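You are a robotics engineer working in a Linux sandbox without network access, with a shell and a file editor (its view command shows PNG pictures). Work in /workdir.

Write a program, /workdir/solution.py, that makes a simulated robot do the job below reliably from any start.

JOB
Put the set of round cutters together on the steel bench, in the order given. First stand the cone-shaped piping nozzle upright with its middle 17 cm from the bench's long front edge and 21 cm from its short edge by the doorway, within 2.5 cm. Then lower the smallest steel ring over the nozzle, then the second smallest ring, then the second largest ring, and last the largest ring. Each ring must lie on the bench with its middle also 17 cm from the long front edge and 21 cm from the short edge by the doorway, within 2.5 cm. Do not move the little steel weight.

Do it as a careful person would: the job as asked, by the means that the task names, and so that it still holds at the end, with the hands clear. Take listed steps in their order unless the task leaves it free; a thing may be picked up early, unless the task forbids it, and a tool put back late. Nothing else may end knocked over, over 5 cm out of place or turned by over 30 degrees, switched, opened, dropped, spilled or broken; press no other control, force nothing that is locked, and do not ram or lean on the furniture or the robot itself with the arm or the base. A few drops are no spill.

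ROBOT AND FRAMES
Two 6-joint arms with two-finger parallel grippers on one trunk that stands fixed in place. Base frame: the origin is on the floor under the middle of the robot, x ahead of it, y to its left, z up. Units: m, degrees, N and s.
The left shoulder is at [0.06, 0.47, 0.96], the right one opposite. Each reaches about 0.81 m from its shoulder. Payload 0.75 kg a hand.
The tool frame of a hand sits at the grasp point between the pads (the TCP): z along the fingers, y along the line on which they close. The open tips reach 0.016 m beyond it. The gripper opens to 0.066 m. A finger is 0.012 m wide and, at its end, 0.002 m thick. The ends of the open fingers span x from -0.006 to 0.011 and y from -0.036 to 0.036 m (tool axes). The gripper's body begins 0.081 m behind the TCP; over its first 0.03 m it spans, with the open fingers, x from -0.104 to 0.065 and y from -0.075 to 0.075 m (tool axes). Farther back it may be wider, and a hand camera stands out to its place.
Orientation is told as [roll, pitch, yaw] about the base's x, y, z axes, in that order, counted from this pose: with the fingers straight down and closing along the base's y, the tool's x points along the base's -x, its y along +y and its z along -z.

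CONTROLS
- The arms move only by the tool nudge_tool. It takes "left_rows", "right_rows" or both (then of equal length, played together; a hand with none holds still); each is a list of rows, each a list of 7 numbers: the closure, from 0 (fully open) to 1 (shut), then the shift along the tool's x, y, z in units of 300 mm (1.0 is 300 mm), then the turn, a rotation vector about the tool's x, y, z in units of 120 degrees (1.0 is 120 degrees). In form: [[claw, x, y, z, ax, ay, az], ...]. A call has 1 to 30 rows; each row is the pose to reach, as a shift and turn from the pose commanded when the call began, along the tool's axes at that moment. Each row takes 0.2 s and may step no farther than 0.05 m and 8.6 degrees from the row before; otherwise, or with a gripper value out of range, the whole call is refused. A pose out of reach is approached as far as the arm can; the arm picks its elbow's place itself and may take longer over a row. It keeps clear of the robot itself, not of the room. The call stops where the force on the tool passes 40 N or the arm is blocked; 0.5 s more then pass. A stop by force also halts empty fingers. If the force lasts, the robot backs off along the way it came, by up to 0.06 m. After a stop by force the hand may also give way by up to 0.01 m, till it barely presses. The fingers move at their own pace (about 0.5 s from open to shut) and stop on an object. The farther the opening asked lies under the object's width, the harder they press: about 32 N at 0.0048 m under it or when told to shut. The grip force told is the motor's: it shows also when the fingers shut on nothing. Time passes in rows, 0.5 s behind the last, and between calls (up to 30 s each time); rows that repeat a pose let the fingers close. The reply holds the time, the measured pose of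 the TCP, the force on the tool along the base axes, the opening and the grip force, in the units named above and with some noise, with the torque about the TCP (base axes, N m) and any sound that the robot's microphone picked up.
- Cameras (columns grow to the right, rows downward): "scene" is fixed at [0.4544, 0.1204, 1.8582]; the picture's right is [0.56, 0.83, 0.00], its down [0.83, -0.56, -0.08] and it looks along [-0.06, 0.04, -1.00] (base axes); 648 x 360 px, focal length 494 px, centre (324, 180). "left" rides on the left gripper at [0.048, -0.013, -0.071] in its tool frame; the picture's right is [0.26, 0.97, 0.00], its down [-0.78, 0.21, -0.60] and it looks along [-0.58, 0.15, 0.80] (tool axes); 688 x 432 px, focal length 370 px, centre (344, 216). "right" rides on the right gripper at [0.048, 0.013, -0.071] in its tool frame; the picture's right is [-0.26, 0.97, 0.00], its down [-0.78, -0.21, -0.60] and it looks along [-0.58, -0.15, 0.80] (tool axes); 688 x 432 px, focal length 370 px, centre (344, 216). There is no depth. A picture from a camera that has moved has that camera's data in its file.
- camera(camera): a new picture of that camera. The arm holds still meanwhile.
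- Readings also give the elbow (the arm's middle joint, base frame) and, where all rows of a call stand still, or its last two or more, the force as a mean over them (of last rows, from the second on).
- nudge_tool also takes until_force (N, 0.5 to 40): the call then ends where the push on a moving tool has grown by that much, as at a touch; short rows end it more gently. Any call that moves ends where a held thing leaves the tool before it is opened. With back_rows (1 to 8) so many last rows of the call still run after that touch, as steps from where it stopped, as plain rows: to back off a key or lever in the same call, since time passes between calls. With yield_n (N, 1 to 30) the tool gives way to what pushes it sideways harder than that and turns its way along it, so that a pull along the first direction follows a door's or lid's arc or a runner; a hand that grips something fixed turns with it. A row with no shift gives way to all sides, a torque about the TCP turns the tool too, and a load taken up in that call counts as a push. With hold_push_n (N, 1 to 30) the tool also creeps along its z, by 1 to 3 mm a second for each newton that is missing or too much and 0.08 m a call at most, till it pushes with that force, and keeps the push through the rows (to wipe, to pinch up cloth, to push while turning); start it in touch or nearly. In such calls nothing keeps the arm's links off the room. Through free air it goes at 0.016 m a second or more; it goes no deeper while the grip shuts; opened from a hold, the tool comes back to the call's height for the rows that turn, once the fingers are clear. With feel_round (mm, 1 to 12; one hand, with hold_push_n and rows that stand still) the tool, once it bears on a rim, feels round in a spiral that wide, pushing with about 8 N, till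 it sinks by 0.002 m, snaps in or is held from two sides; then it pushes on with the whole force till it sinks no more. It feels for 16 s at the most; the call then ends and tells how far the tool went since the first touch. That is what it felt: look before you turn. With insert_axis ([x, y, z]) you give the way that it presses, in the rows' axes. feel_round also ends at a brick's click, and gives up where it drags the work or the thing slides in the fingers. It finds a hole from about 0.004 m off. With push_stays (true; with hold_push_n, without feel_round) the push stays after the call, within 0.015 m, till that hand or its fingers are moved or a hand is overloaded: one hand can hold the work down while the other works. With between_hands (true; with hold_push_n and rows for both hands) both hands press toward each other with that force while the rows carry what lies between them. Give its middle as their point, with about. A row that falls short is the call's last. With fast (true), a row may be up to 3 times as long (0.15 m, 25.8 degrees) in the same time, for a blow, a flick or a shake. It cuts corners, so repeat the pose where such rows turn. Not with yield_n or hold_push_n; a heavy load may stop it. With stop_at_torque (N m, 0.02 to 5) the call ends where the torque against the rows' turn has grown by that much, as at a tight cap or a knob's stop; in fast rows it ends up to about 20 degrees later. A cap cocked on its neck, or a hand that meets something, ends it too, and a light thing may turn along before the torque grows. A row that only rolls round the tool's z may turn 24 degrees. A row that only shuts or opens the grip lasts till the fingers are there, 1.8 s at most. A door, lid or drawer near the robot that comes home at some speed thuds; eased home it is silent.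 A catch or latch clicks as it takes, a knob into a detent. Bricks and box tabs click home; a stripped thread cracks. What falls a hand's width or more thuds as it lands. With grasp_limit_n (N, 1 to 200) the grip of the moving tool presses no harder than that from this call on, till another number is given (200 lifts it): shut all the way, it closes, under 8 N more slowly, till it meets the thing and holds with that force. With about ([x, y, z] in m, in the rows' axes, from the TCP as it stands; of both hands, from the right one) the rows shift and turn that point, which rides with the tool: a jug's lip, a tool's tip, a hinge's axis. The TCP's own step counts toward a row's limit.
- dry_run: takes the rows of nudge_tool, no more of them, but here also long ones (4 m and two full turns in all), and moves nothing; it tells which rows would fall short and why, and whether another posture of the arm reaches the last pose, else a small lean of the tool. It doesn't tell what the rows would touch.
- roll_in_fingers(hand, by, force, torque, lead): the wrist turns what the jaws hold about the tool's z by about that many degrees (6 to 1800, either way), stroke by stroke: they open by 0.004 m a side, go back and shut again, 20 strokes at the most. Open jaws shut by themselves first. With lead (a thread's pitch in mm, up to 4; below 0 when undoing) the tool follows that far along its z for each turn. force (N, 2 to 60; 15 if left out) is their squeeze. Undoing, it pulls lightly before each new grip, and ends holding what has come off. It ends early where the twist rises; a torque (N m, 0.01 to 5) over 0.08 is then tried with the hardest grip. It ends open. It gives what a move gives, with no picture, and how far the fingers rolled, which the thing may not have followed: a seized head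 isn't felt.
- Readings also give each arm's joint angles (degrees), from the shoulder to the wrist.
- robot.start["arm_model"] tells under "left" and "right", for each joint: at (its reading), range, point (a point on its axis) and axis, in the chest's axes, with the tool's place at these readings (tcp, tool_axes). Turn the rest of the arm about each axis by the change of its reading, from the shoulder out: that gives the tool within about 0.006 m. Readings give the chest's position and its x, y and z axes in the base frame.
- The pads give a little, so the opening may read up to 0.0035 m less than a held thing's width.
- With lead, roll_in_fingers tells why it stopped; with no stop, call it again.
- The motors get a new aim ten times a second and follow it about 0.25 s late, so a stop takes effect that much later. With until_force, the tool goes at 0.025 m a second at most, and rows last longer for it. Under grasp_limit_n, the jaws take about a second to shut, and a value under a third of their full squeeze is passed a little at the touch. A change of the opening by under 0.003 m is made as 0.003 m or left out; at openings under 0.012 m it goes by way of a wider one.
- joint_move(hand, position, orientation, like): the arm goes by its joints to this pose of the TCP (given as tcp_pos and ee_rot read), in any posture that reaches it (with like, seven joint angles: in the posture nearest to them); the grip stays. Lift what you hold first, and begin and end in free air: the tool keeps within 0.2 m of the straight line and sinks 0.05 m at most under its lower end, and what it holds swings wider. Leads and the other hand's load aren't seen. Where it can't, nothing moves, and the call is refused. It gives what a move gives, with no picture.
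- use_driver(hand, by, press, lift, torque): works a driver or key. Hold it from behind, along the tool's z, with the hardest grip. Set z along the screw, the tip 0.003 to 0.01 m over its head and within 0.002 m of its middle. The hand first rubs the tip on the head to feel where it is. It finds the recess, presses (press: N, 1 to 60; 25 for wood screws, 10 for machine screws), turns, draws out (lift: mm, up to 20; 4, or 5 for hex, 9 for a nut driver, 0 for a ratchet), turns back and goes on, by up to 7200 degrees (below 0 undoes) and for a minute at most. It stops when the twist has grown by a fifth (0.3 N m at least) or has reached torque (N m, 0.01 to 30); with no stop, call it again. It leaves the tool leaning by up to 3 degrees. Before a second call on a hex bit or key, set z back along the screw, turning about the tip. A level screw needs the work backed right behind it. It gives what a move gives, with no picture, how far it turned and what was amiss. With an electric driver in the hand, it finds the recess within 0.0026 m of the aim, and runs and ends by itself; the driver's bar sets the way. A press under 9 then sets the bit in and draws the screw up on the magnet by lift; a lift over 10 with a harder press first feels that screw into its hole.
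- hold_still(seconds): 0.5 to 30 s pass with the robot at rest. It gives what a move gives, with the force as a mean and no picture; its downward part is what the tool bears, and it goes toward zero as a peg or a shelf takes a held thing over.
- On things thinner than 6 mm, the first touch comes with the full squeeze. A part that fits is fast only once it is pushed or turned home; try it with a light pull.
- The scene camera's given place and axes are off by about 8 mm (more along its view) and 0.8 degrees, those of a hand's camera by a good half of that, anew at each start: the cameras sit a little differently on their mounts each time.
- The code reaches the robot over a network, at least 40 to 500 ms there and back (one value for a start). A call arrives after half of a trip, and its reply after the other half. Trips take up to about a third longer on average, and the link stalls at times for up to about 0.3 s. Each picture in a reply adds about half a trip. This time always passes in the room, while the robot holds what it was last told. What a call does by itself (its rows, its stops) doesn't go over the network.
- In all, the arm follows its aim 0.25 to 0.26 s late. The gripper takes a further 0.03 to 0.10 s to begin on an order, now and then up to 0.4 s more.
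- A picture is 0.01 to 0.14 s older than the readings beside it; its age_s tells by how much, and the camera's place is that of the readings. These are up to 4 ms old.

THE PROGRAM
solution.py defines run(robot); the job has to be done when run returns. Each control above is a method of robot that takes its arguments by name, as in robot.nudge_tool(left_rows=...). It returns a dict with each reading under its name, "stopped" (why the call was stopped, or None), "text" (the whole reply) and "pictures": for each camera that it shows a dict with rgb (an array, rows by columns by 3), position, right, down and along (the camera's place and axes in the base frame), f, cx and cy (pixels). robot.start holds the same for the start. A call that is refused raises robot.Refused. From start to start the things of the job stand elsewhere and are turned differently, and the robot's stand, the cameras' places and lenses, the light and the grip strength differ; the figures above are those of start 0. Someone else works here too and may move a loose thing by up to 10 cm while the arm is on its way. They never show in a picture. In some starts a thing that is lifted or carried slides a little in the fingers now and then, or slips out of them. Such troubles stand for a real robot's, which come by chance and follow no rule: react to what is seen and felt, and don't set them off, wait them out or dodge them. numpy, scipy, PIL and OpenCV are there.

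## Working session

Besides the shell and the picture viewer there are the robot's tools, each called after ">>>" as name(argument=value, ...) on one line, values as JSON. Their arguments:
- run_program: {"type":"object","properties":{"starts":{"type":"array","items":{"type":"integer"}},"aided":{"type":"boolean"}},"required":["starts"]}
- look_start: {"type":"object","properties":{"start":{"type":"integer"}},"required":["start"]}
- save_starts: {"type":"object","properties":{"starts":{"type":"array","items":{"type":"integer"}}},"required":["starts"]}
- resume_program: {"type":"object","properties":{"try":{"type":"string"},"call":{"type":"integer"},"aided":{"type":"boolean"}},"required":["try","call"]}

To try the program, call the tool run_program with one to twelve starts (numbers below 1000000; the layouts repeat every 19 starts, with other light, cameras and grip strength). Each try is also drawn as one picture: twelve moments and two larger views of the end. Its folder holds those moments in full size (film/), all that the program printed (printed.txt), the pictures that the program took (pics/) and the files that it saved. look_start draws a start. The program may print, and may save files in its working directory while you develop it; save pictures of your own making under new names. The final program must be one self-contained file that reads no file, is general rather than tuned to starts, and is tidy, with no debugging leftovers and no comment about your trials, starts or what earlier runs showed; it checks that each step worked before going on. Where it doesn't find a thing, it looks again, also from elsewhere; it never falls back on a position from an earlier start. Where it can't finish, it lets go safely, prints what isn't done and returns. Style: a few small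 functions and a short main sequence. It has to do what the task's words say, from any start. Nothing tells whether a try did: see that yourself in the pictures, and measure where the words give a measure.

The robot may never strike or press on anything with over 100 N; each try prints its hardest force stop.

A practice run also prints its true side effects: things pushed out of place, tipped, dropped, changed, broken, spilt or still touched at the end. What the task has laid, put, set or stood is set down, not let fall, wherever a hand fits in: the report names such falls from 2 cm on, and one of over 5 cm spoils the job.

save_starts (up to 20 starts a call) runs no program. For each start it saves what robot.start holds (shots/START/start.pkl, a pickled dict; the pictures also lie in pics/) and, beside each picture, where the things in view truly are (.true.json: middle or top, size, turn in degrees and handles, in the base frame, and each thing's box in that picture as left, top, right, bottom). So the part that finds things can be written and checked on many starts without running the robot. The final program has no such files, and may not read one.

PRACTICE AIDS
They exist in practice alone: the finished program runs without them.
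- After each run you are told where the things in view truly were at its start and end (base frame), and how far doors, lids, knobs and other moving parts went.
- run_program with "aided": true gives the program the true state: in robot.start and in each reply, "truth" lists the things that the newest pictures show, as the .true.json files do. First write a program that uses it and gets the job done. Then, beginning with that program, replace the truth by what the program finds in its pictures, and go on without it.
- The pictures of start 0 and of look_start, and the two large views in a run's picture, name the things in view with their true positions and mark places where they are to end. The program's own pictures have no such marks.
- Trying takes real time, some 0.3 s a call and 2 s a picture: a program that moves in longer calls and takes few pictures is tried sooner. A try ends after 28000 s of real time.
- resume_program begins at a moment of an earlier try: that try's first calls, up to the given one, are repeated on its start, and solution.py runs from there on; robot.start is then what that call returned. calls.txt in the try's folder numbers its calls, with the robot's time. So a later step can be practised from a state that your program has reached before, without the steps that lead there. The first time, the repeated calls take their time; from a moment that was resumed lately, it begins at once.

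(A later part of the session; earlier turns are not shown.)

```bash
cd /workdir && cat src/d_scene.py src/e_plan.py
```

```text
# ---------------------------------------------------------------- the bench from above

def bench_grid(frame, xs, ys):
    return frame.carry(np.dstack([*np.meshgrid(xs, ys, indexing='ij'), np.zeros((len(xs), len(ys)))]))


def peaks(scores, size, count):
    """The cells of the highest local maxima."""
    cells = np.argwhere(scores == ndimage.maximum_filter(scores, size, mode='wrap'))
    return [tuple(cell) for cell in cells[np.argsort(-scores[tuple(cells.T)])[:count]]]


def pattern_of(shape, lean):
    """How a shape shows from above, leaning so many cells per metre of height, as layers and a window."""
    cells = np.dstack(np.mgrid[-32:33, -32:33]) @ [1, 1j] + 1e-6
    slices = [(cells - lean * (level - 0.015), (np.interp(level, shape.levels, shape.radii) - shape.wall / 2) / CELL)
              for level in np.linspace(0, shape.height, 9)]
    gaps = np.array([abs(offsets) - radius for offsets, radius in slices])
    ways = np.array([(offsets / abs(offsets)) ** 2 for offsets, _ in slices])
    outside, inside = gaps.min(0), 1 / (1 + np.exp(gaps.min(0)))
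    if shape in RINGS:
        edges = np.exp(-gaps[-1] ** 2 / 3) * ways[-1] + 0.6 * np.exp(-gaps[0] ** 2 / 3) * ways[0]
        wall, window = (outside < 0) & (gaps.max(0) > 0), outside < 5
        shine, shade = (0.5 - gaps[-1] ** 2 / 1.5) * np.exp(-gaps[-1] ** 2 / 1.5), -0.2 * (wall + inside)
    else:
        edges = 0.6 * np.exp(-outside ** 2 / 3) * np.take_along_axis(ways, gaps.argmin(0)[None], 0)[0]
        wall, window = 2 * inside, outside < 8
        shine, shade = 0 * inside, -0.15 / (1 + np.exp(outside / 2 - 1)) + (0.3 if shape is WEIGHT else -0.1) * inside
    layers = [edges.real, edges.imag, np.maximum(abs(edges), 0.4 * wall) / 2, shine, shade]
    return np.float32(np.dstack(layers) * window[..., None]), np.float32(window)


class Overhead:
    """The scene picture laid flat, as layers: edge directions, edge strength, bright lines and shade."""

    def __init__(self, view):
        self.view, self.grid = view, bench_grid(Pose([0.086, -0.664, BENCH_Z]), np.arange(464) * CELL, np.arange(764) * CELL)
        pixels = view.pixels(self.grid + 0.015 * UP).astype(np.float32)
        grey = np.log(np.float32(view.rgb).mean(2) + 8)
        grey = cv2.remap(grey, pixels, None, cv2.INTER_CUBIC, borderMode=cv2.BORDER_REPLICATE)
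        self.seen = view.sample(view.clear, pixels) > 0
        by_x, by_y = np.gradient(cv2.GaussianBlur(grey, (0, 0), 0.6))
        (xx, xy), yy = np.gradient(by_x), np.gradient(by_y, axis=1)
        edges = (by_x + 1j * by_y) ** 2 + (xx - yy + 2j * xy) * (xx + yy)
        noise = 30 * np.percentile(abs(edges)[self.seen], 30) + 1e-6
        edges /= abs(edges) + noise
        shade = cv2.GaussianBlur(grey, (0, 0), 1) - (cv2.medianBlur(np.uint8(45 * grey), 61) + 0.5) / 45
        layers = [edges.real, edges.imag, abs(edges) / 2, -np.tanh((xx + yy) / np.sqrt(noise)) / 2, 0.4 * np.tanh(10 * shade)]
        self.layers = np.float32(np.dstack(layers) * self.seen[..., None])

    def likeness(self, shape):
        """How much each place looks like the shape standing there."""
        scores = np.zeros(self.seen.shape)
        for row, column in 50 * np.argwhere(self.seen[32:-32, 32:-32].reshape(8, 50, 14, 50).any((1, 3))):
            ray = self.grid[row + 57, column + 57] - self.view.camera.place
            pattern, window = pattern_of(shape, -ray[:2] @ [1, 1j] / ray[2] / CELL)
            tile = self.layers[row:row + 114, column:column + 114]
            match = sum(cv2.matchTemplate(tile[..., k], pattern[..., k], cv2.TM_CCORR) for k in range(5))
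            power = cv2.matchTemplate((tile ** 2).sum(2), window, cv2.TM_CCORR)
            whole = (pattern ** 2).sum(2)
            shown = cv2.matchTemplate(np.float32(self.seen[row:row + 114, column:column + 114]), whole, cv2.TM_CCORR)
            scores[row + 32:row + 82, column + 32:column + 82] = match / np.sqrt((power + 3) * (0.7 * shown + 0.3 * whole.sum()))
        return scores

    def keep(self, cells):
        """Leave out all but these cells."""
        self.seen &= cells
        self.layers *= self.seen[..., None]

    def leave_out(self, shape, place):
        ray = place - self.view.camera.place
        for level in (-0.015, shape.height - 0.015):
            self.keep(np.linalg.norm(self.grid - place + level * (ray / ray[2] - UP), axis=2) > shape.radius + 0.004)

    def clutter(self, spread):
        return cv2.GaussianBlur(2 * self.layers[..., 2], (0, 0), spread / CELL)

    def rings(self, rings):
        """The places of those of the rings that are seen, each on a spot of its own, the surest first."""
        if not rings:
            return {}
        scores = np.array([self.likeness(ring) * self.seen for ring in rings])
        spots = [np.s_[row - 6:row + 7, column - 6:column + 7] for row, column in peaks(scores.max(0), 35, 6)]
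        table = np.array([[score[spot].max(initial=0) for spot in spots] for score in scores])
        pairs = sorted(zip(*linear_sum_assignment(table, maximize=True)), key=lambda pair: -table[pair])
        return {rings[k]: self.grid[spots[at]][peaks(scores[k][spots[at]], 1, 1)[0]] for k, at in pairs if table[k, at] > 0.36}

    def nearest(self, shape, place):
        """Where the shape most likely stands, close to a place."""
        scores = self.likeness(shape) - (np.linalg.norm(self.grid - place, axis=2) / 0.08) ** 2
        return self.grid[np.unravel_index(scores.argmax(), scores.shape)]

    def small_things(self):
        """The places of small lone things, the most like the nozzle first."""
        nozzle, weight = self.likeness(NOZZLE), self.likeness(WEIGHT)
        scores = (np.maximum(nozzle, weight) - np.maximum(self.clutter(0.035) - 0.2, 0)) * self.seen
        cells = [cell for cell in peaks(scores, 21, 5) if scores[cell] > 0.38]
        return [self.grid[cell] for cell in sorted(cells, key=lambda cell: 0.5 * weight[cell] - nozzle[cell] - scores[cell] / 2)]

    def free_places(self):
        room = ndimage.distance_transform_edt(self.seen & (self.clutter(0.004) < 0.3)) * CELL
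        return self.grid[::15, ::15][room[::15, ::15] > 0.045]


def level_slopes(view, grid):
    """The slopes of brightness and of tint along a grid's two directions, and what of the grid is in sight."""
    pixels = view.pixels(grid)
    colours = np.log(view.sample(np.float32(view.rgb), pixels) + 8)
    seen = cv2.erode(view.sample(view.clear, pixels), np.ones((5, 5))) > 0
    slopes = []
    for layer, blur in ((colours.mean(2), 0.6), (colours[..., 0] - colours[..., 2], 1.0)):
        by_x, by_y = np.gradient(cv2.GaussianBlur(layer, (0, 0), blur))
        size = np.hypot(by_x, by_y)
        slopes.append(seen * (by_x + 1j * by_y) / np.hypot(size, 4 * np.percentile(size[seen], 30) + 0.01))
    return np.complex64(np.dstack(slopes)), np.float32(seen)


def first_lines(slopes, seen):
    """For a line from each cell along its row: how surely it is a long edge with no other close inside it."""
    def along(cells):
        return cv2.blur(cells, (130, 1), anchor=(0, 0), borderType=cv2.BORDER_CONSTANT)
    strength = np.abs(cv2.blur(slopes, (15, 1))).max(2)
    crest = strength >= cv2.dilate(strength, np.ones((3, 1)))
    edge = cv2.dilate(np.clip(4 * strength - 1, 0, 1) * crest, np.ones((3, 1)))
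    support = along(edge * seen) / (along(seen) + 0.1)
    sure = np.clip((support - 0.35) / 0.3, 0, 1)
    return sure - np.roll(cv2.dilate(sure, np.ones((50, 1)), anchor=(0, 0)), -4, 0) + support


def corner_at(view, places, yaw):
    """The best corner whose short edge runs at this yaw: near the robot, and with these places on it."""
    frame, steps = Pose(np.median(places, axis=0), yawed(yaw)), np.arange(-0.45, 0.35, 0.0025)
    grid = bench_grid(frame, steps, steps)
    slopes, seen = level_slopes(view, grid)
    front, side = first_lines(slopes.real, seen), first_lines(slopes.imag.swapaxes(0, 1), seen.T).T
    lines = 0.7 * np.minimum(front, side) + 0.15 * (front + side)
    held = sum(np.outer(steps < x, steps < y) for x, y, _ in frame.local(places))
    scores = lines + 0.2 * held - np.hypot(grid[..., 0], grid[..., 1])
    cell = np.unravel_index(scores.argmax(), scores.shape)
    return scores[cell] * (lines[cell] > 1), yaw, Pose(grid[cell], frame.axes)


def find_corner(view):
    """The near corner of the bench that the rings lie on, with x along the short edge and y along the front edge."""
    places = np.array(list(Overhead(view).rings(RINGS).values()))
    if not len(places):
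        raise Trouble('no ring is seen from above')
    _, yaw, _ = max(corner_at(view, places, yaw) for yaw in np.arange(-134, 45, 2))
    score, _, corner = max(corner_at(view, places, yaw + change) for change in np.arange(-2, 2.1, 0.5))
    if score <= 0:
        raise Trouble("the bench's corner is not seen")
    return corner


def find_bowl(view, corner):
    """The place of the mixing bowl, or None."""
    guesses = bench_grid(corner, [0.2, 0.45], [0.2, 0.45]).reshape(-1, 3)
    seen = max((find(view, BOWL, Pose(guess), (0.08, 0.001, 0.01, 0.01), 3) for guess in guesses),
               key=lambda sighting: sighting.score)
    return seen.pose.place if seen.score > 0.1 else None


class Survey:
    """What lies where on the bench, given the things that have been put together."""

    def __init__(self, view, corner, placed):
        top = Overhead(view)
        top.keep((corner.local(top.grid)[..., :2] > 0.008).all(2))
        self.goal, self.placed = corner.carry([FROM_FRONT, FROM_SIDE, 0]), list(placed)
        self.nest = top.nearest(placed[-1], self.goal) if placed else self.goal
        self.things = [(shape, self.nest) for shape in placed]
        bowl = find_bowl(view, corner)
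        self.things += [] if bowl is None else [(BOWL, bowl)]
        for shape, place in self.things:
            top.leave_out(shape, place)
        self.rings = top.rings([ring for ring in RINGS if ring not in placed])
        for ring, place in self.rings.items():
            top.leave_out(ring, place)
        self.small = top.small_things()
        self.things += list(self.rings.items()) + [(NOZZLE, place) for place in self.small]
        free = [place for place in top.free_places() if 0.09 < apart(place, self.goal) < 0.18]
        self.free = free[::len(free) // 10 + 1]

    def places_of(self, shape):
        """Where a shape may be, the likeliest place first."""
        return self.small if shape is NOZZLE else [self.rings[shape]] if shape in self.rings else []

    def in_way_of(self, shape):
        """A loose ring that leaves no room for a shape at the nest, or None."""
        return next((ring for ring, place in self.rings.items()
                     if ring is not shape and apart(place, self.nest) < ring.radius + shape.radius + 0.012), None)

    def others(self, shape, start, nest=True):
        """All things but the one that lies at the start, with or without those of the nest."""
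        return [(other, place) for other, place in self.things
                if (nest if place is self.nest else other is not shape or apart(place, start) > 0.03)]


# ---------------------------------------------------------------- planning

def is_wide(shape):
    """Rings too wide for the hand are pinched by their wall."""
    return 2 * shape.radius > Arm.SPAN - 0.006


def gape(shape):
    """How far the fingers open to take a shape."""
    return 0.028 if is_wide(shape) else min(Arm.SPAN, 2 * shape.radius + 0.018)


def hold_of(shape, tilt, side):
    """The pose of a gripped thing in the tool's axes."""
    axes = hand_axes(0, tilt)
    if is_wide(shape):
        return Pose([0, side * (shape.radius - shape.wall / 2), shape.height - 0.008] - axes @ [0.004, 0, 0.016], axes).inverse()
    return Pose(0.02 * UP - axes @ [0.004, 0, 0.009], axes).inverse()


def holding(hold, pose, axes):
    """The tool pose, near these axes, that has a held thing at a pose, whatever its spin."""
    trim = np.cross((axes @ hold.axes)[:, 2], pose.axes[:, 2])
    axes = turn(trim * (np.linalg.norm(trim) < 0.22)) @ axes
    return Pose(pose.place - axes @ hold.place, axes)


def hover(place, axes):
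    """A tool pose from which the hand's camera sees a place on the bench well."""
    pose = Pose(place + 0.015 * UP, axes) @ Pose([0.03, 0, -0.09])
    return pose.moved(UP * max(0, place[2] + 0.085 - pose.place[2]))


def hand_parts(opening):
    return np.array(Arm.BODY + [part for finger in Fingers.BOXES for part in Fingers(opening).both(finger)])


def clearance(tool, parts, points):
    """How near the hand comes to any of the points; the fingertips may come nearer to the bench than its body."""
    local = tool.local(points)[:, None]
    gaps = np.maximum(np.maximum(parts.min(1) - local, local - parts.max(1)), 0)
    heights = tool.carry(parts)[..., 2].min(1) - BENCH_Z
    return min(np.sqrt((gaps ** 2).sum(2).min()), heights[:len(Arm.BODY)].min() - 0.004, heights.min() + 0.012)


def stances(arms, shape, pose, things):
    """For each arm, tilt and side of the grip: the hand's ways to hold a thing at a pose, as (strain, spin, axes)."""
    points = np.vstack([other.skin(Pose(place)) for other, place in things if apart(place, pose.place) < 0.25] + [UP])
    parts, place = hand_parts(gape(shape)), np.r_[shape.middle(pose)[:2], BENCH_Z]
    leaning = Pose(pose.place, turn(-righting(pose.axes)))
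    frames = [leaning @ Pose(np.zeros(3), yawed(bearing(pose.axes[:, 2]) + yaw)) for yaw in range(0, 360, 10)]
    ways = {}
    for tilt, side in itertools.product(range(-140, 141, 5), (1, -1) if is_wide(shape) else (0,)):
        grip = hold_of(shape, tilt, side).inverse()
        tools = [frame @ grip for frame in frames]
        for arm, tool in itertools.product(arms, [tool for tool in tools if tool.axes[2, 0] < 0.72 and tool.axes[2, 2] < -0.49]):
            strain = arm.strain(tool.moved(0.05 * UP), aloft(tool), aloft(hover(place, tool.axes)))
            if strain < np.inf:
                strain += 12 * max(0, 1 - clearance(tool, parts, points) / 0.016) ** 2
                ways.setdefault((arm, tilt, side), []).append((strain, arm.posture(tool) @ [1, 0, 0, 0, 0, -1], tool.axes))
    return {way: sorted(choices, key=lambda choice: choice[0])[:8] for way, choices in ways.items()}


def blindness(arm, tilt, side):
    """How badly the hand's camera sees the nest through a ring that is held in this way."""
    behind_finger = side == {'left': -1, 'right': 1}[arm.side]
    return min(12, (max(0, tilt + (25 if behind_finger else 10)) / 10) ** 2) + 1.5 * behind_finger


class Plan:
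    """The easiest way to carry a shape from one pose to another in one grip; a fallen thing may be stood up aslant."""

    def __init__(self, shape, start, taking, end, putting, nests):
        self.shape, self.start, self.end, self.nests, self.strain = shape, start, end, nests, np.inf
        slants = (0, 20, -20) if lean(start.axes) > 60 > lean(end.axes) else (0,)
        for ((arm, tilt, side), takes), slant in itertools.product(taking.items(), slants):
            extra = blindness(arm, tilt, side) * (nests and shape in RINGS) + abs(slant) / 10
            for take, put in itertools.product(takes, putting.get((arm, tilt + slant, side), [])):
                strain = take[0] + put[0] + extra + ((take[1] - put[1]) / 120) ** 2
                if strain < self.strain and abs(take[1] - put[1]) < 170:
                    self.strain, self.arm, self.tilt, self.side = strain, arm, tilt, side
                    self.taking, self.putting = take[2], put[2]


def stopovers(arms, survey, shape, start):
    """Poses in which a thing may be put down on its way: upright, or if it has fallen also with its foot away from an arm."""
    poses = [Pose(place) for place in survey.free]
    if lean(start.axes) > 60:
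        poses += [shape.resting(place, lean(start.axes), arm.heading(place) + 180) for place in survey.free[::2] for arm in arms]
    return poses


def wary(ways, failures):
    """The ways to hold a thing, with more strain on those that are like a plan that failed."""
    def doubt(arm, tilt, side):
        return sum(0.3 + 0.5 * (abs(tilt - plan.tilt) < 10 and side == plan.side) for plan in failures if plan.arm is arm)
    return {way: [(strain + doubt(*way), *rest) for strain, *rest in choices] for way, choices in ways.items()}


def plan_move(arms, survey, shape, start, aside, failures):
    """A plan that takes a thing to the nest, or to a free place if it is to go aside or has to change grips there."""
    things, nest = survey.others(shape, start.place), Pose(survey.nest)
    taking = wary(stances(arms, shape, start, things), [plan for plan in failures if plan.shape is shape])
    putting = stances(arms, shape, nest, survey.others(shape, start.place, nest=False))
    direct = Plan(shape, start, taking, nest, putting, True)
    choices = [(np.inf if aside else direct.strain, direct)]
    for stop in stopovers(arms, survey, shape, start) if taking and choices[0][0] > 8 else []:
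        there = stances(arms, shape, stop, things)
        first, second = Plan(shape, start, taking, stop, there, False), Plan(shape, stop, there, nest, putting, True)
        choices.append((first.strain + second.strain + 2 + 5 * apart(start.place, stop.place), first))
    cost, plan = min(choices, key=lambda choice: choice[0])
    if cost == np.inf:
        raise Trouble(f'the {shape.name} is out of reach')
    return plan
```

```bash
cd /workdir && cat exp/debug.py && cat util.py && ls runs | tail -30 && ls
```

```text
# ---- development only
import pickle, time, sys
np.set_printoptions(precision=1,suppress=True,linewidth=200)
_S=dict(joints=[],n=0,log=[],scene=[],t=time.time(),truth={},f=None)
_find,_send,_move,_look,_run,_survey,_plan=find,Arm.send,Arm.move,Arm.look,run,Job.survey,plan_move
_print=print
def _log(*a): _print(*a,file=_S['f'],flush=True)
def print(*a): _log(*a); _print(f"#{_S['n']}",*[str(x)[:150] for x in a])
def _nm(s): return getattr(s,'name',None) or 'Nest'+'+'.join(x.name[:2] for x,_ in getattr(s,'parts',[]))
def _by(k):
    f=sys._getframe(k)
    while f.f_code.co_name in('sight','sighting','<genexpr>','settle','travel','views_of'): f=f.f_back
    return f.f_code.co_name
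def find(view,shape,guess,doubt,tries=8):
    r=_find(view,shape,guess,doubt,tries)
    if hasattr(view,'n'):
        g=guess.gap_to(r.pose); by=_by(2)
        if by!='seek' or r.support>.45: _log(f'   pic{view.n} {_nm(shape)} sup {r.support:.2f} share {r.share:.2f} d',g[:3]*1000,np.degrees(g[3:]),'lean %.0f'%lean(r.pose.axes),by)
        P=lambda p:(p.place,p.axes)
        _S['log'][view.n]['fits'].append(dict(shape=[(_nm(s),P(a)) for s,a in shape.parts] if isinstance(shape,Nest) else _nm(shape),guess=P(guess),doubt=doubt,pose=P(r.pose),support=r.support,share=r.share,score=r.score,screens=[(_nm(s),P(a)) for s,a in view.screens],by=by))
        if by=='follow_nest':
            h=view.screens[-1][1]; o=shape.parts[0][0] if isinstance(shape,Nest) else shape; _log('      foot',(h.place-r.pose.carry(UP*o.height))*1000,'askew %.1f'%lean(r.pose.axes.T@h.axes))
    return r
def _note(reading):
    for o in reading.get('truth') or []:
        _S['truth']['r%d'%round(max(o['size'][:2])*1000) if o['name']=='pastry ring' else o['name']]=o
def look(self):
    v=_look(self); v.n=len(_S['log'])
    _S['log'].append(dict(rgb=cv2.imencode('.jpg',v.rgb,[1,98])[1] if 0 else cv2.imencode('.png',v.rgb)[1],camera=(v.camera.place,v.camera.axes),f=v.focal,centre=v.centre,tool=(self.tool.place,self.tool.axes),opening=self.opening,side=self.side,fits=[],truth=_S.get('last'),call=_S['n']))
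    return v
def send(self,aims):
    try: _send(self,aims)
    except Trouble: _log('   STOP in',_by(3),self.reading['stopped'],self.read('wrist_force')); raise
    _note(self.reading)
def move(self,*poses,**k):
    q0=self.posture(self.told); o0=self.posture(self.aim)
    _move(self,*poses,**k); q=self.posture(self.told)
    _S['joints'].append(dict(side=self.side,q0=q0,o0=o0,q=q,o=self.posture(self.aim),w=self.posture(self.twisted(poses[-1],-1)),n=len(poses),by=sys._getframe(1).f_code.co_name,reach=apart(poses[-1].place,self.shoulder),claw=self.claw,F=self.read('wrist_force')))
    g=poses[-1].gap_to(self.tool); R=yawed(self.heading(poses[-1].place))
    _log(f" #{_S['n']} {self.side[0]} {_by(2)} z{(poses[-1].place[2]-BENCH_Z)*1000:.0f} err",g[:3]@R*1000,'%.1f'%np.degrees(np.linalg.norm(g[3:])),'F',(self.read('wrist_force')@R).round().astype(int),'o%.1f'%(self.opening*1000))
def _surv(self):
    s=_survey(self); _S['job']=self
    _log('SURVEY goal',s.goal[:2]*1000,'nest off',(s.nest-s.goal)[:2]*1000,{r.name[:2]:(p[:2]*1000).round().astype(int).tolist() for r,p in s.rings.items()},[(p[:2]*1000).round().astype(int).tolist() for p in s.small],'t',int(time.time()-_S['t']),'call',_S['n'])
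    return s
def plan_move(*a,**k):
    p=_plan(*a,**k)
    print('PLAN %s %s %+.0f/%d s%.1f%s'%(p.shape.name[:6],p.arm.side[0],p.tilt,p.side,p.strain,'' if p.nests else ' ASIDE')+(' lean %.0f>%.0f'%(lean(p.start.axes),lean(p.end.axes)) if lean(p.start.axes)>1 else ''))
    _log('   ',p.start.place*1000,p.end.place[:2]*1000,'offset',p.arm.offset*1000,'twist',np.degrees(p.arm.twist)); return p
Arm.send,Arm.move,Arm.look,Job.survey=send,move,look,_surv
def run(robot):
    _S['f']=open('log.txt','w'); robot0=robot
    class R:
        def __getattr__(self,k):
            a=getattr(robot0,k)
            if k not in('nudge_tool','camera','joint_move','hold_still'): return a
            def call(**kw):
                _S['n']+=1; r=a(**kw)
                if k=='camera':
                    _S['last']=r.get('truth'); _note(r)
                    if kw['camera']=='scene': _S['scene'].append(r['pictures']['scene'])
                if k=='joint_move': _log('   joint_move',kw['hand'],r['stopped'],r[kw['hand']+'_joint angles'])
                return r
            return call
    try: _run(R())
    finally:
        pickle.dump(_S['log'],open('data.pkl','wb')); pickle.dump(_S['joints'],open('joints.pkl','wb'));  print('real',int(time.time()-_S['t']),'pics',len(_S['log']))
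import json,pickle,numpy as np,cv2
from PIL import Image
def load(path):
    d=json.load(open(path+'.json')); d={k:(np.array(v) if isinstance(v,list) else v) for k,v in d.items()}
    d['rgb']=np.array(Image.open(path+'.png').convert('RGB')); return d
def start(s): return pickle.load(open(f'shots/{s}/start.pkl','rb'))
def truth(s):
    T={}
    for c in ['left','right','scene']:
        for o in json.load(open(f'shots/{s}/pics/000_{c}.true.json'))['things']:
            n=o['name']
            if n=='pastry ring': n='r%d'%round(o['size'][0]*1000)
            T[n]=o
    return T
def proj(p,X):
    d=np.asarray(X)-p['position']; z=d@p['along']
    return np.stack([p['cx']+p['f']*(d@p['right'])/z,p['cy']+p['f']*(d@p['down'])/z],-1)
def back(p,uv,z):
    uv=np.asarray(uv,float); r=p['along']+((uv[...,0:1]-p['cx'])*p['right']+(uv[...,1:2]-p['cy'])*p['down'])/p['f']
    return p['position']+r*((z-p['position'][2])/r[...,2:3])
def save(path,im,s=1):
    if s!=1: im=cv2.resize(im,None,fx=s,fy=s,interpolation=cv2.INTER_CUBIC)
    Image.fromarray(im).save(path)
def top(p,x0,x1,y0,y1,z,res):
    xs=np.arange(x1,x0,-res); ys=np.arange(y1,y0,-res)
    X=np.stack(np.meshgrid(xs,ys,indexing='ij')+(np.full((len(xs),len(ys)),z),),-1)
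    uv=(proj(p,X)-0.5).astype(np.float32)
    return cv2.remap(p['rgb'],uv[...,0],uv[...,1],cv2.INTER_CUBIC)
def corner_of(b):
    a=np.radians(b['yaw']); ex=np.array([np.cos(a),np.sin(a)]); ey=np.array([-ex[1],ex[0]])
    c=np.array(b['top'][:2])-.4*ex-.77*ey; return c,ey,ex
CORN={0:(.212,.141,-45),1:(.212,.141,-45),2:(.25,.1,-90),3:(.177,.176,-45),4:(.25,.1,-90),5:(.318,-.106,-45),6:(.3,.15,-90),7:(.177,.106,-45),8:(.212,.141,-45),9:(.2,-.05,-90),10:(.248,.106,-45),11:(.283,.071,-45),12:(.212,.141,-45),13:(.2,-.1,-90),14:(.3,.15,-90),15:(.3,.05,0),16:(.283,.141,-45),17:(.248,.106,-45),18:(.283,.141,-45)}
def layout(s):
    T={}
    for k in range(s%19,60,19): T.update(truth(k))
    x,y,a=CORN[s%19]; a=np.radians(a); ex=np.array([np.cos(a),np.sin(a),0]); ey=np.array([-ex[1],ex[0],0]); c=np.array([x,y,.9])
    return T,c,ex,ey
009_start13
009_start14
009_start2
009_start23
009_start42
009_start43
009_start44
009_start47
009_start49
009_start5
009_start52
009_start6
010_start0
011_start0
011_start19
012_start0
012_start19
013_start0
013_start19
014_start0
015_start1
015_start11
015_start4
015_start9
016_start0
016_start11
017_start0
017_start10
017_start2
017_start9
__pycache__
exp
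fing.py
fing2.py
fing3.py
kin.py
lib0.py
m1.py
m2.py
mk.sh
offs.py
old
park.py
pics
runs
shots
solution.py
src
start0
tf.py
th.py
th2.py
tj.py
tl.py
tn.py
tn2.py
tp.py
tprof.py
tq.py
tr.py
tr2.py
truth.txt
ts.py
ts2.out
ts2.py
tv.py
tvis.py
util.py
vw.py
vz.py
```

```bash
cd /workdir && grep -v "^   pic.*seek" runs/017_start2/log.txt | head -90
```

```text
   joint_move left None [5.9, -32.2, 0.0, 114.2, 0.0, 98.8, 0.0]
   joint_move right None [6.2, -32.3, 0.0, 114.2, 0.0, 99.1, 0.0]
SURVEY goal [433.3 -75.7] nest off [0. 0.] {'54': [348, -38], '74': [282, -98], '44': [606, -132], '64': [348, -158]} [[576, 72], [246, -598], [676, -84]] t 27 call 3
PLAN nozzle l +40/0 s2.1
    [576.  72. 900.] [433.3 -75.7] offset [0. 0. 0.] twist [0. 0. 0.]
 #4 l inspect z85 err [-3.4  2.1 -5.9] 0.7 F [-17   0   0] o65.9
   pic0 nozzle sup 0.79 share 1.00 d [27.1  6.7  7.5] [-3.7  1.6  0.4] lean 4 inspect
   pic0 weight sup 0.50 share 1.00 d [-1.7  0.6  1.1] [-0.7  0.5  0. ] lean 1 is_weight
   pic0 nozzle sup 0.80 share 1.00 d [-1.6  0.9  1.1] [0.4 0.7 0.4] lean 4 is_weight
PLAN nozzle l +50/0 s11.2
    [605.1  83.4 907.1] [433.3 -75.7] offset [0. 0. 0.] twist [3.9 1.  0. ]
 #6 l inspect z85 err [-0.5  2.4 -0.2] 0.4 F [-22   3  -1] o65.9
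   pic1 nozzle sup 0.72 share 0.92 d [ -9.8  -3.1 -12.1] [-0.7  3.  -3.5] lean 3 inspect
   pic1 weight sup 0.38 share 0.87 d [-4.   0.7  2.7] [1.5 0.2 0. ] lean 1 is_weight
   pic1 nozzle sup 0.74 share 0.92 d [ 0.6  0.3 -0.4] [0.2 1.  0.7] lean 4 is_weight
 #9 l take z57 err [-0.5 -0.1 -2.3] 0.6 F [-24   4  -1] o41.9
 #10 l take z47 err [ 1.8 -0.6  0.5] 0.3 F [-26   2  -1] o41.9
   pic2 nozzle sup 0.78 share 1.00 d [-0.5 -0.9 -1.2] [-0.1  0.6  1.8] lean 1 take
 #12 l take z27 err [ 2.3 -1.6  0.7] 0.8 F [-27   3  -2] o41.9
 #13 l take z27 err [ 0.1 -0.5  0.7] 0.2 F [13 -2 -5] o41.9
 #15 l take z86 err [ 0.2 -0.1  3. ] 0.3 F [-6  2 -8] o15.8
 #16 l set_down z80 err [-1.2  0.3 -1.6] 0.3 F [-31  -8  -4] o15.8
   pic3 nozzle sup 0.76 share 0.81 d [-0.9 -1.5  0.9] [0.5 0.9 1. ] lean 1 check
 #18 l set_down z35 err [ 1.1 -1.   7.8] 1.0 F [15  5 11] o15.8
 #19 l set_down z35 err [ 1.8 -0.9  7.5] 1.2 F [18  5 14] o15.8
 #20 l set_down z35 err [ 1.4 -1.1  7.2] 1.1 F [-6 -2 10] o15.8
 #21 l set_down z35 err [ 0.9 -1.1  7.3] 0.8 F [-18  -7   6] o15.8
 #22 l touch_down z37 err [0.9 0.5 5.3] 0.4 F [ 1  0 10] o15.8
 #24 l let_go z70 err [-1.6  0.2  0.1] 0.4 F [27  5 -3] o41.9
 #26 l park z190 err [-0.8  0.2  3.1] 1.2 F [ 7 -1  3] o65.9
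SURVEY goal [433.3 -75.7] nest off [-35.3 -12.3] {'54': [342, -32], '74': [282, -98], '44': [606, -132], '64': [348, -158]} [[242, -600], [676, -84]] t 234 call 27
SURVEY goal [433.3 -75.7] nest off [0. 0.] {'54': [342, -32], '74': [282, -98], '44': [606, -132], '64': [348, -158]} [[398, -88], [242, -600], [676, -84]] t 247 call 28
PLAN nozzle r +10/0 s0.3
    [398. -88. 900.] [433.3 -75.7] offset [0. 0. 0.] twist [0. 0. 0.]
 #29 r inspect z98 err [ 0.7  1.4 -4.3] 0.5 F [-14   1  -3] o65.9
   pic4 nozzle sup 0.79 share 1.00 d [23.  14.1  3.8] [  2.1  -0.1 -10.9] lean 2 inspect
   pic4 weight sup 0.48 share 1.00 d [-1.  -1.8  2.2] [ 0.8  0.9 -0. ] lean 1 is_weight
   pic4 nozzle sup 0.80 share 1.00 d [-0.  -0.2  0.3] [ 0.1 -0.1 -0.2] lean 2 is_weight
PLAN nozzle r +10/0 s0.1
    [420.5 -77.1 901.7] [433.3 -75.7] offset [0. 0. 0.] twist [-1.2  1.7  0. ]
 #31 r inspect z98 err [-2.1 -1.1  1.6] 0.4 F [ 1 -2  4] o65.9
   pic5 nozzle sup 0.79 share 1.00 d [-2.1  0.1 -0.1] [0.3 0.3 0.8] lean 0 inspect
   pic5 weight sup 0.50 share 1.00 d [ 3.4  2.7 -2.5] [-0.4 -1.1 -0. ] lean 1 is_weight
   pic5 nozzle sup 0.79 share 1.00 d [ 0.   0.1 -0.2] [-0.   0.1  0.1] lean 0 is_weight
 #34 r take z75 err [-0.1  0.2 -0.8] 0.1 F [-3 -1  2] o41.9
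 #35 r take z61 err [0.2 0.1 1.2] 0.1 F [4 0 6] o41.9
   pic6 nozzle sup 0.79 share 1.00 d [-1.1  0.9 -1.3] [-0.2  0.1 -0.5] lean 0 take
 #37 r take z30 err [-0.4 -1.8  0. ] 0.2 F [4 0 7] o41.9
 #39 r take z69 err [-0.4  1.1 -1.3] 0.2 F [-1 -1 -9] o17.9
 #40 r set_down z69 err [-0.5  0.3  0.6] 0.1 F [-20   1  -5] o17.8
   pic7 nozzle sup 0.80 share 0.89 d [ 1.1 -1.4  0.6] [ 0.   0.2 -0.3] lean 0 check
 #42 r set_down z40 err [ 1.  -0.6 -0.2] 0.2 F [4 0 6] o17.8
 #43 r touch_down z35 err [-0.8  0.  -0.7] 0.0 F [5 0 5] o17.8
 #44 r touch_down z29 err [-0.4  0.   0. ] 0.0 F [1 0 7] o17.8
 #45 r touch_down z24 err [ 1.4 -0.   4.9] 0.6 F [13 -1 16] o17.8
 #47 r let_go z72 err [-0.1  0.5 -2.9] 0.4 F [-1  1 -8] o41.8
 #49 r park z190 err [-1.3  3.2  2.4] 0.8 F [9 3 5] o65.8
SURVEY goal [433.3 -75.7] nest off [-19.3 -10.3] {'54': [342, -32], '74': [282, -98], '44': [606, -132], '64': [348, -158]} [[676, -84]] t 399 call 50
SURVEY goal [433.3 -75.7] nest off [0. 0.] {'54': [342, -32], '74': [282, -98], '44': [606, -132], '64': [348, -158]} [[414, -86], [676, -84]] t 415 call 51
PLAN nozzle r +10/0 s0.1
    [414. -86. 900.] [433.3 -75.7] offset [-1.6 -0.4 -0.2] twist [-1.6  1.7  0. ]
 #52 r inspect z98 err [ 0.8  0.3 -1.8] 0.2 F [ 4 -1  7] o65.8
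   pic8 nozzle sup 0.79 share 1.00 d [22.9 10.3  1.7] [ -0.3   0.1 -13.3] lean 0 inspect
   pic8 weight sup 0.41 share 1.00 d [ 0.1 -1.4  0.1] [-2.  -1.7 -0. ] lean 3 is_weight
   pic8 nozzle sup 0.78 share 1.00 d [-0.  -0.   0.1] [ 0.  -0.1  0.3] lean 0 is_weight
PLAN nozzle r +10/0 s0.2
    [437.1 -75.2 902. ] [433.3 -75.7] offset [-1.6 -0.4 -0.2] twist [-1.5  1.4  0. ]
 #54 r inspect z98 err [-0.4  0.1 -0.1] 0.3 F [4 0 6] o65.8
   pic9 nozzle sup 0.81 share 1.00 d [ 0.1  1.3 -0.6] [ 0.3 -0.2  1.6] lean 0 inspect
   pic9 weight sup 0.45 share 1.00 d [ 2.2  2.  -0.8] [ 0.3 -0.8 -0. ] lean 1 is_weight
   pic9 nozzle sup 0.81 share 1.00 d [-0.  -0.   0.1] [-0.  -0.  -0.1] lean 0 is_weight
 #57 r take z75 err [1.7 0.1 0.6] 0.3 F [-9 -1 -1] o41.8
 #58 r take z60 err [ 0.7  0.9 -1.6] 0.5 F [4 1 6] o41.8
   pic10 nozzle sup 0.81 share 1.00 d [-1.3  0.3 -0.5] [-0.1  0.1 -0.6] lean 0 take
 #60 r take z30 err [-0.7 -0.8 -1.9] 0.2 F [ 3 -1  5] o41.8
 #62 r take z67 err [-0.5  0.4 -0.8] 0.4 F [-2  0 -9] o18.6
 #63 r set_down z66 err [ 0.6 -0.9  2.6] 0.4 F [27 -1  4] o18.6
   pic11 nozzle sup 0.82 share 0.87 d [ 0.9 -1.4  0. ] [-0.1  0.2  0.1] lean 0 check
 #65 r set_down z38 err [0.1 0.7 0.4] 0.1 F [1 0 5] o18.6
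 #66 r touch_down z33 err [ 0.1 -0.1  0.1] 0.0 F [ 3 -1  6] o18.6
 #67 r touch_down z28 err [0.4 0.3 0.9] 0.1 F [4 0 6] o18.6
 #68 r touch_down z24 err [0.3 0.1 3.3] 0.5 F [12  0 15] o18.6
 #70 r let_go z72 err [-1.1 -1.2 -1.2] 0.3 F [-1  0 -8] o41.6
 #72 r park z190 err [-0.4  1.3  3.4] 0.9 F [10  2  6] o65.6
SURVEY goal [433.3 -75.7] nest off [-21.3  -8.3] {'54': [342, -32], '74': [282, -98], '44': [606, -132], '64': [348, -158]} [[676, -84]] t 566 call 73
SURVEY goal [433.3 -75.7] nest off [0. 0.] {'54': [342, -32], '74': [282, -98], '44': [606, -132], '64': [348, -158]} [[412, -84], [578, -146], [676, -84]] t 585 call 74
PLAN nozzle r +10/0 s0.1
    [412. -84. 900.] [433.3 -75.7] offset [-1.8  0.4 -1. ] twist [-1.6  1.7  0. ]
 #75 r inspect z97 err [ 1.2 -1.7 -2.9] 0.3 F [ 3 -1  7] o65.6
   pic12 nozzle sup 0.79 share 1.00 d [22.6  8.2  2.5] [ -0.1   0.1 -12.6] lean 0 inspect
```

```bash
cd /workdir && grep -n "PLAN\|Trouble\|SURVEY" runs/017_start10/log.txt; sed -n '/PLAN 64/,/PLAN 74/p' runs/017_start10/log.txt | head -130
```

```text
3:SURVEY goal [518.4 135.2] nest off [0. 0.] {'74': [442, -8], '54': [482, 80], '64': [530, -4], '44': [612, 92]} [[592, 328], [722, 276]] t 31 call 3
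4:PLAN nozzle l +25/0 s1.2
23:SURVEY goal [518.4 135.2] nest off [5.6 0.8] {'64': [530, -4], '74': [442, -8], '54': [482, 80], '44': [612, 92]} [[720, 274]] t 168 call 23
24:PLAN 44 mm  l -40/0 s3.2
56:SURVEY goal [518.4 135.2] nest off [ 5.6 -1.2] {'64': [530, -4], '74': [442, -8], '54': [482, 80]} [[720, 274]] t 343 call 51
57:PLAN 54 mm  l -20/0 s6.1
102:SURVEY goal [518.4 135.2] nest off [ 7.6 -3.2] {'74': [442, -8], '64': [530, -4]} [[720, 274]] t 561 call 87
103:PLAN 64 mm  l -35/-1 s3.8
191:Trouble: the 64 mm ring does not go over the 54 mm ring
193:SURVEY goal [518.4 135.2] nest off [ 7.6 -1.2] {'74': [442, -8], '64': [528, 0]} [[720, 274], [892, 720]] t 913 call 147
194:PLAN 64 mm  l -35/-1 s4.4
233:SURVEY goal [518.4 135.2] nest off [ 5.6 -5.2] {'74': [444, -8]} [[720, 276]] t 1094 call 177
234:PLAN 74 mm  l -25/1 s1.3
260:Trouble: the 74 mm ring is not seen in the hand
262:SURVEY goal [518.4 135.2] nest off [ 5.6 -5.2] {'74': [440, -6]} [[720, 276]] t 1268 call 204
263:PLAN 74 mm  l -35/1 s2.0
307:SURVEY goal [518.4 135.2] nest off [ 7.6 -5.2] {} [[720, 274]] t 1488 call 238
PLAN 64 mm  l -35/-1 s3.8
    [530.  -4. 900.] [526. 132.] offset [-2.7  1.   7.3] twist [3.1 1.9 0. ]
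 #89 l inspect z113 err [ 0.2 -1.3 -8.8] 1.1 F [-25   0  -5] o65.9
   pic16 64 mm ring sup 0.83 share 1.00 d [ 2.   0.1 -4.6] [ 0.8 -0.4  0. ] lean 1 inspect
 #91 l read_nest z109 err [-2.5  0.8  1.5] 0.3 F [-13   0   0] o65.9
   pic17 Nest54 sup 0.94 share 1.00 d [-4.7  4.1 -0.7] [-0.3 -0.4 -0. ] lean 1 read_nest
   pic17 Nest44 sup 0.86 share 1.00 d [-0.2 -0.1  0.4] [0. 0. 0.] lean 1 read_nest
   pic17 nozzle sup 0.62 share 1.00 d [-1.4  3.3 -0.1] [-0.   0.   6.1] lean 1 read_nest
 #94 l take z72 err [-2.2  0.3 -2.4] 0.5 F [-20   0  -2] o28.1
 #95 l take z60 err [0.5 0.1 1. ] 0.3 F [-22   0  -2] o28.1
   pic18 64 mm ring sup 0.76 share 0.79 d [ 1.1  1.4 -0. ] [-0.   0.1 -0. ] lean 0 take
 #97 l take z35 err [ 0.6 -1.4  0.6] 0.4 F [-21   1   0] o28.1
 #99 l take z77 err [-1.1  0.7  2.1] 0.3 F [-1 -1 -9] o4.0
 #100 l bring_over z92 err [-0.5 -0.7  2.1] 0.2 F [ -1   1 -10] o4.0
   pic19 64 mm ring sup 0.70 share 0.56 d [-3.2  2.1  1.6] [-1.3 -0.8 -0. ] lean 2 check
 #102 l bring_over z91 err [0.9 1.3 2.4] 0.3 F [21 -1  1] o4.0
   pic20 64 mm ring sup 0.73 share 0.55 d [-0.4  0.1 -0.5] [ 0.  -2.3  0. ] lean 3 check
   pic20 Nest54+44+no sup 0.88 share 0.14 d [0.9 0.9 1.6] [1.1 0.2 0. ] lean 1 follow_nest
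      foot [ 0.3  0.  26.5] askew 2.8
   pic20 Nest54 sup 0.85 share 0.26 d [-0.   0.1  0. ] [-0.  0.  0.] lean 1 follow_nest
      foot [ 0.4 -0.1 26.4] askew 2.8
 #104 l lower_over z73 err [-1.8  0.3 -0.6] 0.4 F [-14   0  -2] o4.0
 #105 l lower_over z73 err [ 0.4  1.2 -0.7] 0.4 F [-18   2  -5] o4.0
 #106 l lower_over z73 err [-0.2 -0.1  0.6] 0.2 F [21  0  1] o4.0
   pic21 64 mm ring sup 0.82 share 0.55 d [ 0.5 -0.1 -0.4] [-0.4  2.   0. ] lean 2 check
   pic21 Nest54+44+no sup 0.85 share 0.22 d [ 0.  -0.9  0. ] [-0.8  0.6  0. ] lean 0 follow_nest
      foot [-0.1  0.3  6.2] askew 1.3
   pic21 Nest54 sup 0.78 share 0.39 d [-0.   0.1  0. ] [ 0. -0. -0.] lean 0 follow_nest
      foot [-0.   0.2  6.2] askew 1.3
 #108 l lower_over z74 err [-0.1 -0.4  1.4] 0.2 F [21  0  0] o4.0
 #109 l lower_over z56 err [ 2.6 -0.7  9.5] 1.3 F [ 8 -1 13] o4.0
 #110 l lower_over z71 err [-1.2 -0.8 -0.5] 0.1 F [  0   1 -10] o4.0
   pic22 64 mm ring sup 0.76 share 0.56 d [-0.2 -0.8 -1.2] [2.  0.5 0. ] lean 1 check
   pic22 Nest54+44+no sup 0.84 share 0.19 d [0.2 0.7 0.1] [ 0.1  0.1 -0. ] lean 0 follow_nest
      foot [ 0.4 -3.8  2. ] askew 1.4
   pic22 Nest54 sup 0.78 share 0.31 d [ 0.2 -0.1 -0.1] [ 0. -0. -0.] lean 0 follow_nest
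      foot [ 0.2 -3.7  2.1] askew 1.4
 #112 l lower_over z74 err [-0.4 -0.8  1.1] 0.3 F [19 -2  0] o4.0
 #113 l lower_over z74 err [-0.4  1.4 -0.1] 0.4 F [-1  0  4] o4.0
 #114 l lower_over z74 err [-0.8 -0.7 -0.7] 0.2 F [-13   2  -3] o4.0
 #115 l lower_over z74 err [-0.7 -0.3 -2. ] 0.7 F [-18   2  -4] o4.0
   pic23 64 mm ring sup 0.76 share 0.54 d [0.2 0.  0. ] [-1.   0.4  0. ] lean 1 check
   pic23 Nest54+44+no sup 0.88 share 0.23 d [ 0.1 -0.1  0.2] [-0.  -0.1  0. ] lean 0 follow_nest
      foot [-0.9  0.6  3.6] askew 1.1
   pic23 Nest54 sup 0.82 share 0.32 d [ 0.1 -0.1 -0. ] [ 0. -0.  0.] lean 0 follow_nest
      foot [-1.   0.7  3.6] askew 1.1
 #117 l lower_over z75 err [-0.  -0.4 -1.3] 0.2 F [-12   0  -2] o4.0
 #118 l lower_over z57 err [1.3 1.  7.5] 0.8 F [2 0 8] o4.0
 #119 l lower_over z70 err [-1.1  0.1 -0.6] 0.2 F [  0   1 -10] o4.0
   pic24 64 mm ring sup 0.70 share 0.55 d [0.3 0.2 0.8] [ 0.2 -2.5  0. ] lean 3 check
   pic24 Nest54+44+no sup 0.76 share 0.21 d [ 1.7  0.3 -0.8] [-0.3  0.2  0. ] lean 1 follow_nest
      foot [-0.4  0.3  2.6] askew 3.1
   pic24 Nest54 sup 0.66 share 0.30 d [-0.8 -0.3 -0.2] [ 0. -0. -0.] lean 1 follow_nest
      foot [0.3 0.6 2.8] askew 3.1
 #121 l lower_over z73 err [-1.1 -1.2  1.2] 0.3 F [-16   0  -3] o4.0
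 #122 l lower_over z73 err [0.8 1.2 0.3] 0.6 F [-9 -1  2] o4.0
 #123 l lower_over z73 err [ 0.9 -0.3  1.9] 0.3 F [18  0 -1] o4.0
 #124 l lower_over z73 err [-0.4  0.3  0.7] 0.3 F [19  0 -1] o4.0
 #125 l lower_over z55 err [ 3.   0.2 11. ] 1.3 F [ 6 -1 13] o4.0
 #126 l lower_over z72 err [-0.5 -0.1  0.4] 0.2 F [ 0  1 -9] o4.0
   pic25 64 mm ring sup 0.70 share 0.58 d [ 0.2 -2.  -2.9] [-3.5  0.3 -0. ] lean 4 check
   pic25 Nest54+44+no sup 0.80 share 0.19 d [ 0.8 -0.2 -0.7] [ 0.2  0.3 -0. ] lean 1 follow_nest
      foot [ 1.9 -3.3  3.4] askew 4.3
   pic25 Nest54 sup 0.77 share 0.34 d [0.3 1.4 0.5] [ 0.  0. -0.] lean 1 follow_nest
      foot [ 1.6 -4.7  2.9] askew 4.3
 #128 l lower_over z77 err [-1.6  0.  -0.7] 0.3 F [-17   2  -4] o4.0
 #129 l lower_over z77 err [ 0.8 -1.7  0.4] 0.3 F [-17   1  -4] o4.0
 #130 l lower_over z77 err [-0.1 -0.1  1.4] 0.7 F [21  0  1] o4.0
   pic26 64 mm ring sup 0.84 share 0.54 d [-0.8  2.8  3.3] [ 2.9  1.3 -0. ] lean 3 check
   pic26 Nest54+44+no sup 0.91 share 0.22 d [-1.  -0.5  0.1] [ 0.1 -0.1 -0. ] lean 1 follow_nest
      foot [ 0.7  3.2 10.7] askew 2.7
   pic26 Nest54 sup 0.88 share 0.33 d [-0.  -0.1 -0. ] [ 0. -0.  0.] lean 1 follow_nest
      foot [ 0.7  3.2 10.7] askew 2.7
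 #132 l lower_over z73 err [-0.6 -0.9  1. ] 0.4 F [20 -1  0] o4.0
 #133 l lower_over z73 err [0.  0.5 1.2] 0.3 F [-7  0  2] o4.0
   pic27 64 mm ring sup 0.78 share 0.56 d [ 0.1 -0.1 -0.1] [ 0.2  0.2 -0. ] lean 1 check
   pic27 Nest54+44+no sup 0.85 share 0.22 d [ 0.7  0.4 -0.4] [-0.1  0.1  0. ] lean 1 follow_nest
      foot [-0.3 -0.3  7.6] askew 0.1
   pic27 Nest54 sup 0.77 share 0.38 d [-0. -0.  0.] [-0.  0.  0.] lean 1 follow_nest
      foot [-0.2 -0.2  7.6] askew 0.1
 #135 l lower_over z72 err [-0.3  0.1 -0.4] 0.2 F [4 0 6] o4.0
 #136 l lower_over z54 err [-0.4  0.5 -0.7] 0.1 F [ 3 -2  6] o4.0
 #137 l put_away z57 err [-0.3 -0.9 -2.8] 0.4 F [ 8 -1  5] o4.0
 #138 l touch_down z49 err [ 0.1 -0.2  1.5] 0.2 F [ 6 -1  6] o4.0
 #139 l touch_down z45 err [-0.3 -0.1 -2.1] 0.1 F [-10   0   0] o4.0
 #140 l touch_down z38 err [-0.4 -0.5 -1.7] 0.3 F [6 1 6] o4.0
 #141 l touch_down z31 err [1.1 0.3 4.3] 0.5 F [2 0 8] o4.0
 #143 l let_go z74 err [ 0.6 -1.6  3.8] 0.2 F [25 -1  0] o14.0
Trouble: the 64 mm ring does not go over the 54 mm ring
 #146 l park z190 err [-0.8 -0.9  2. ] 0.6 F [10 -1  6] o65.9
SURVEY goal [518.4 135.2] nest off [ 7.6 -1.2] {'74': [442, -8], '64': [528, 0]} [[720, 274], [892, 720]] t 913 call 147
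PLAN 64 mm  l -35/-1 s4.4
    [528.   0. 900.] [526. 134.] offset [-6.   3.7  2. ] twist [2.3 1.6 0. ]
 #149 l inspect z108 err [ 0.1 -0.4 -7.5] 1.1 F [-23   0  -4] o65.9
   pic28 64 mm ring sup 0.82 share 1.00 d [ 4.3 -3.3  0.8] [ 0.2  0.2 -0. ] lean 0 inspect
 #151 l read_nest z109 err [-1.   0.   0.3] 0.2 F [-16   0  -3] o65.9
   pic29 Nest54 sup 0.90 share 1.00 d [-4.   3.8 -0.8] [-0.1 -0.2  0. ] lean 0 read_nest
   pic29 Nest44 sup 0.87 share 1.00 d [ 0.9 -0.6  0.3] [-0.  0. -0.] lean 0 read_nest
   pic29 nozzle sup 0.69 share 1.00 d [-3.1  1.3 -0. ] [-0.   0.   5.9] lean 0 read_nest
 #154 l take z73 err [ 0.2 -0.7 -1.5] 0.5 F [-20   0  -2] o28.1
 #155 l take z60 err [ 2.  -0.5  2. ] 0.4 F [-21   0  -1] o28.1
   pic30 64 mm ring sup 0.74 share 0.80 d [ 1.   1.1 -0.4] [-0.3  0.  -0. ] lean 0 take
 #157 l take z35 err [ 1.  -1.8  1.4] 0.7 F [-21  -1  -1] o28.1
 #158 l take z35 err [0.9 0.3 0.2] 0.4 F [-24   1  -3] o28.1
 #160 l take z76 err [-0.5  0.1 -1.7] 0.2 F [ -1   0 -10] o2.5
 #161 l bring_over z92 err [-0.9  0.7  2.6] 0.2 F [ 7 -1 -6] o2.5
   pic31 64 mm ring sup 0.72 share 0.50 d [-4.1  5.2  1.6] [-1.5 -1.5  0. ] lean 2 check
 #163 l bring_over z91 err [ 0.2 -0.3  3.7] 0.1 F [22 -2  2] o2.5
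   pic32 64 mm ring sup 0.71 share 0.48 d [ 0.  -0.  -0.3] [-0.  0. -0.] lean 0 check
   pic32 Nest54+44+no sup 0.89 share 0.17 d [0.7 0.5 1.8] [-0.2  0.2 -0. ] lean 0 follow_nest
      foot [-0.7 -1.  27.6] askew 0.1
   pic32 Nest54 sup 0.85 share 0.31 d [-0.   0.  -0.1] [-0. -0.  0.] lean 0 follow_nest
      foot [-0.7 -1.  27.7] askew 0.1
 #165 l lower_over z73 err [-0.2  0.1 -0.1] 0.3 F [3 0 6] o2.5
   pic33 64 mm ring sup 0.77 share 0.49 d [ 0.2 -0.4 -0.8] [-0.2 -0.1  0. ] lean 1 check
   pic33 Nest54+44+no sup 0.86 share 0.22 d [ 0.3  0.2 -0.2] [-0.4  0.4 -0. ] lean 1 follow_nest
      foot [-0.5 -0.7  5.4] askew 0.6
   pic33 Nest54 sup 0.79 share 0.39 d [-0.   0.1  0.1] [-0. -0.  0.] lean 1 follow_nest
      foot [-0.5 -0.8  5.3] askew 0.6
 #167 l lower_over z73 err [-1.1 -0.4 -1.5] 0.5 F [-18  -1  -4] o2.5
 #168 l lower_over z73 err [-0.5 -0.3 -0.6] 0.3 F [-13   0  -2] o2.5
 #169 l lower_over z55 err [0.5 0.5 0.5] 0.2 F [ 2 -1  5] o2.5
   pic34 64 mm ring sup 0.79 share 0.50 d [-0.9 -0.7 -0.4] [-0.8  2.8 -0. ] lean 4 check
   pic34 Nest54+44+no sup 0.86 share 0.24 d [ 0.4 -0.9 -2.1] [-0.5  0.6 -0. ] lean 2 follow_nest
      foot [-0.7  0.  -9.8] askew 2.1
   pic34 Nest54 sup 0.90 share 0.39 d [ 0.1 -0.1 -0.1] [-0.  0.  0.] lean 2 follow_nest
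      foot [-0.8  0.2 -9.6] askew 2.1
 #171 l lower_over z47 err [ 0.1 -0.  -1.1] 0.3 F [6 0 6] o2.5
 #173 l let_go z87 err [-0.5 -2.2  2.1] 0.7 F [18  0 -1] o14.4
 #176 l park z190 err [-2.2 -1.3  3.7] 0.7 F [ 9 -2  7] o65.9
```

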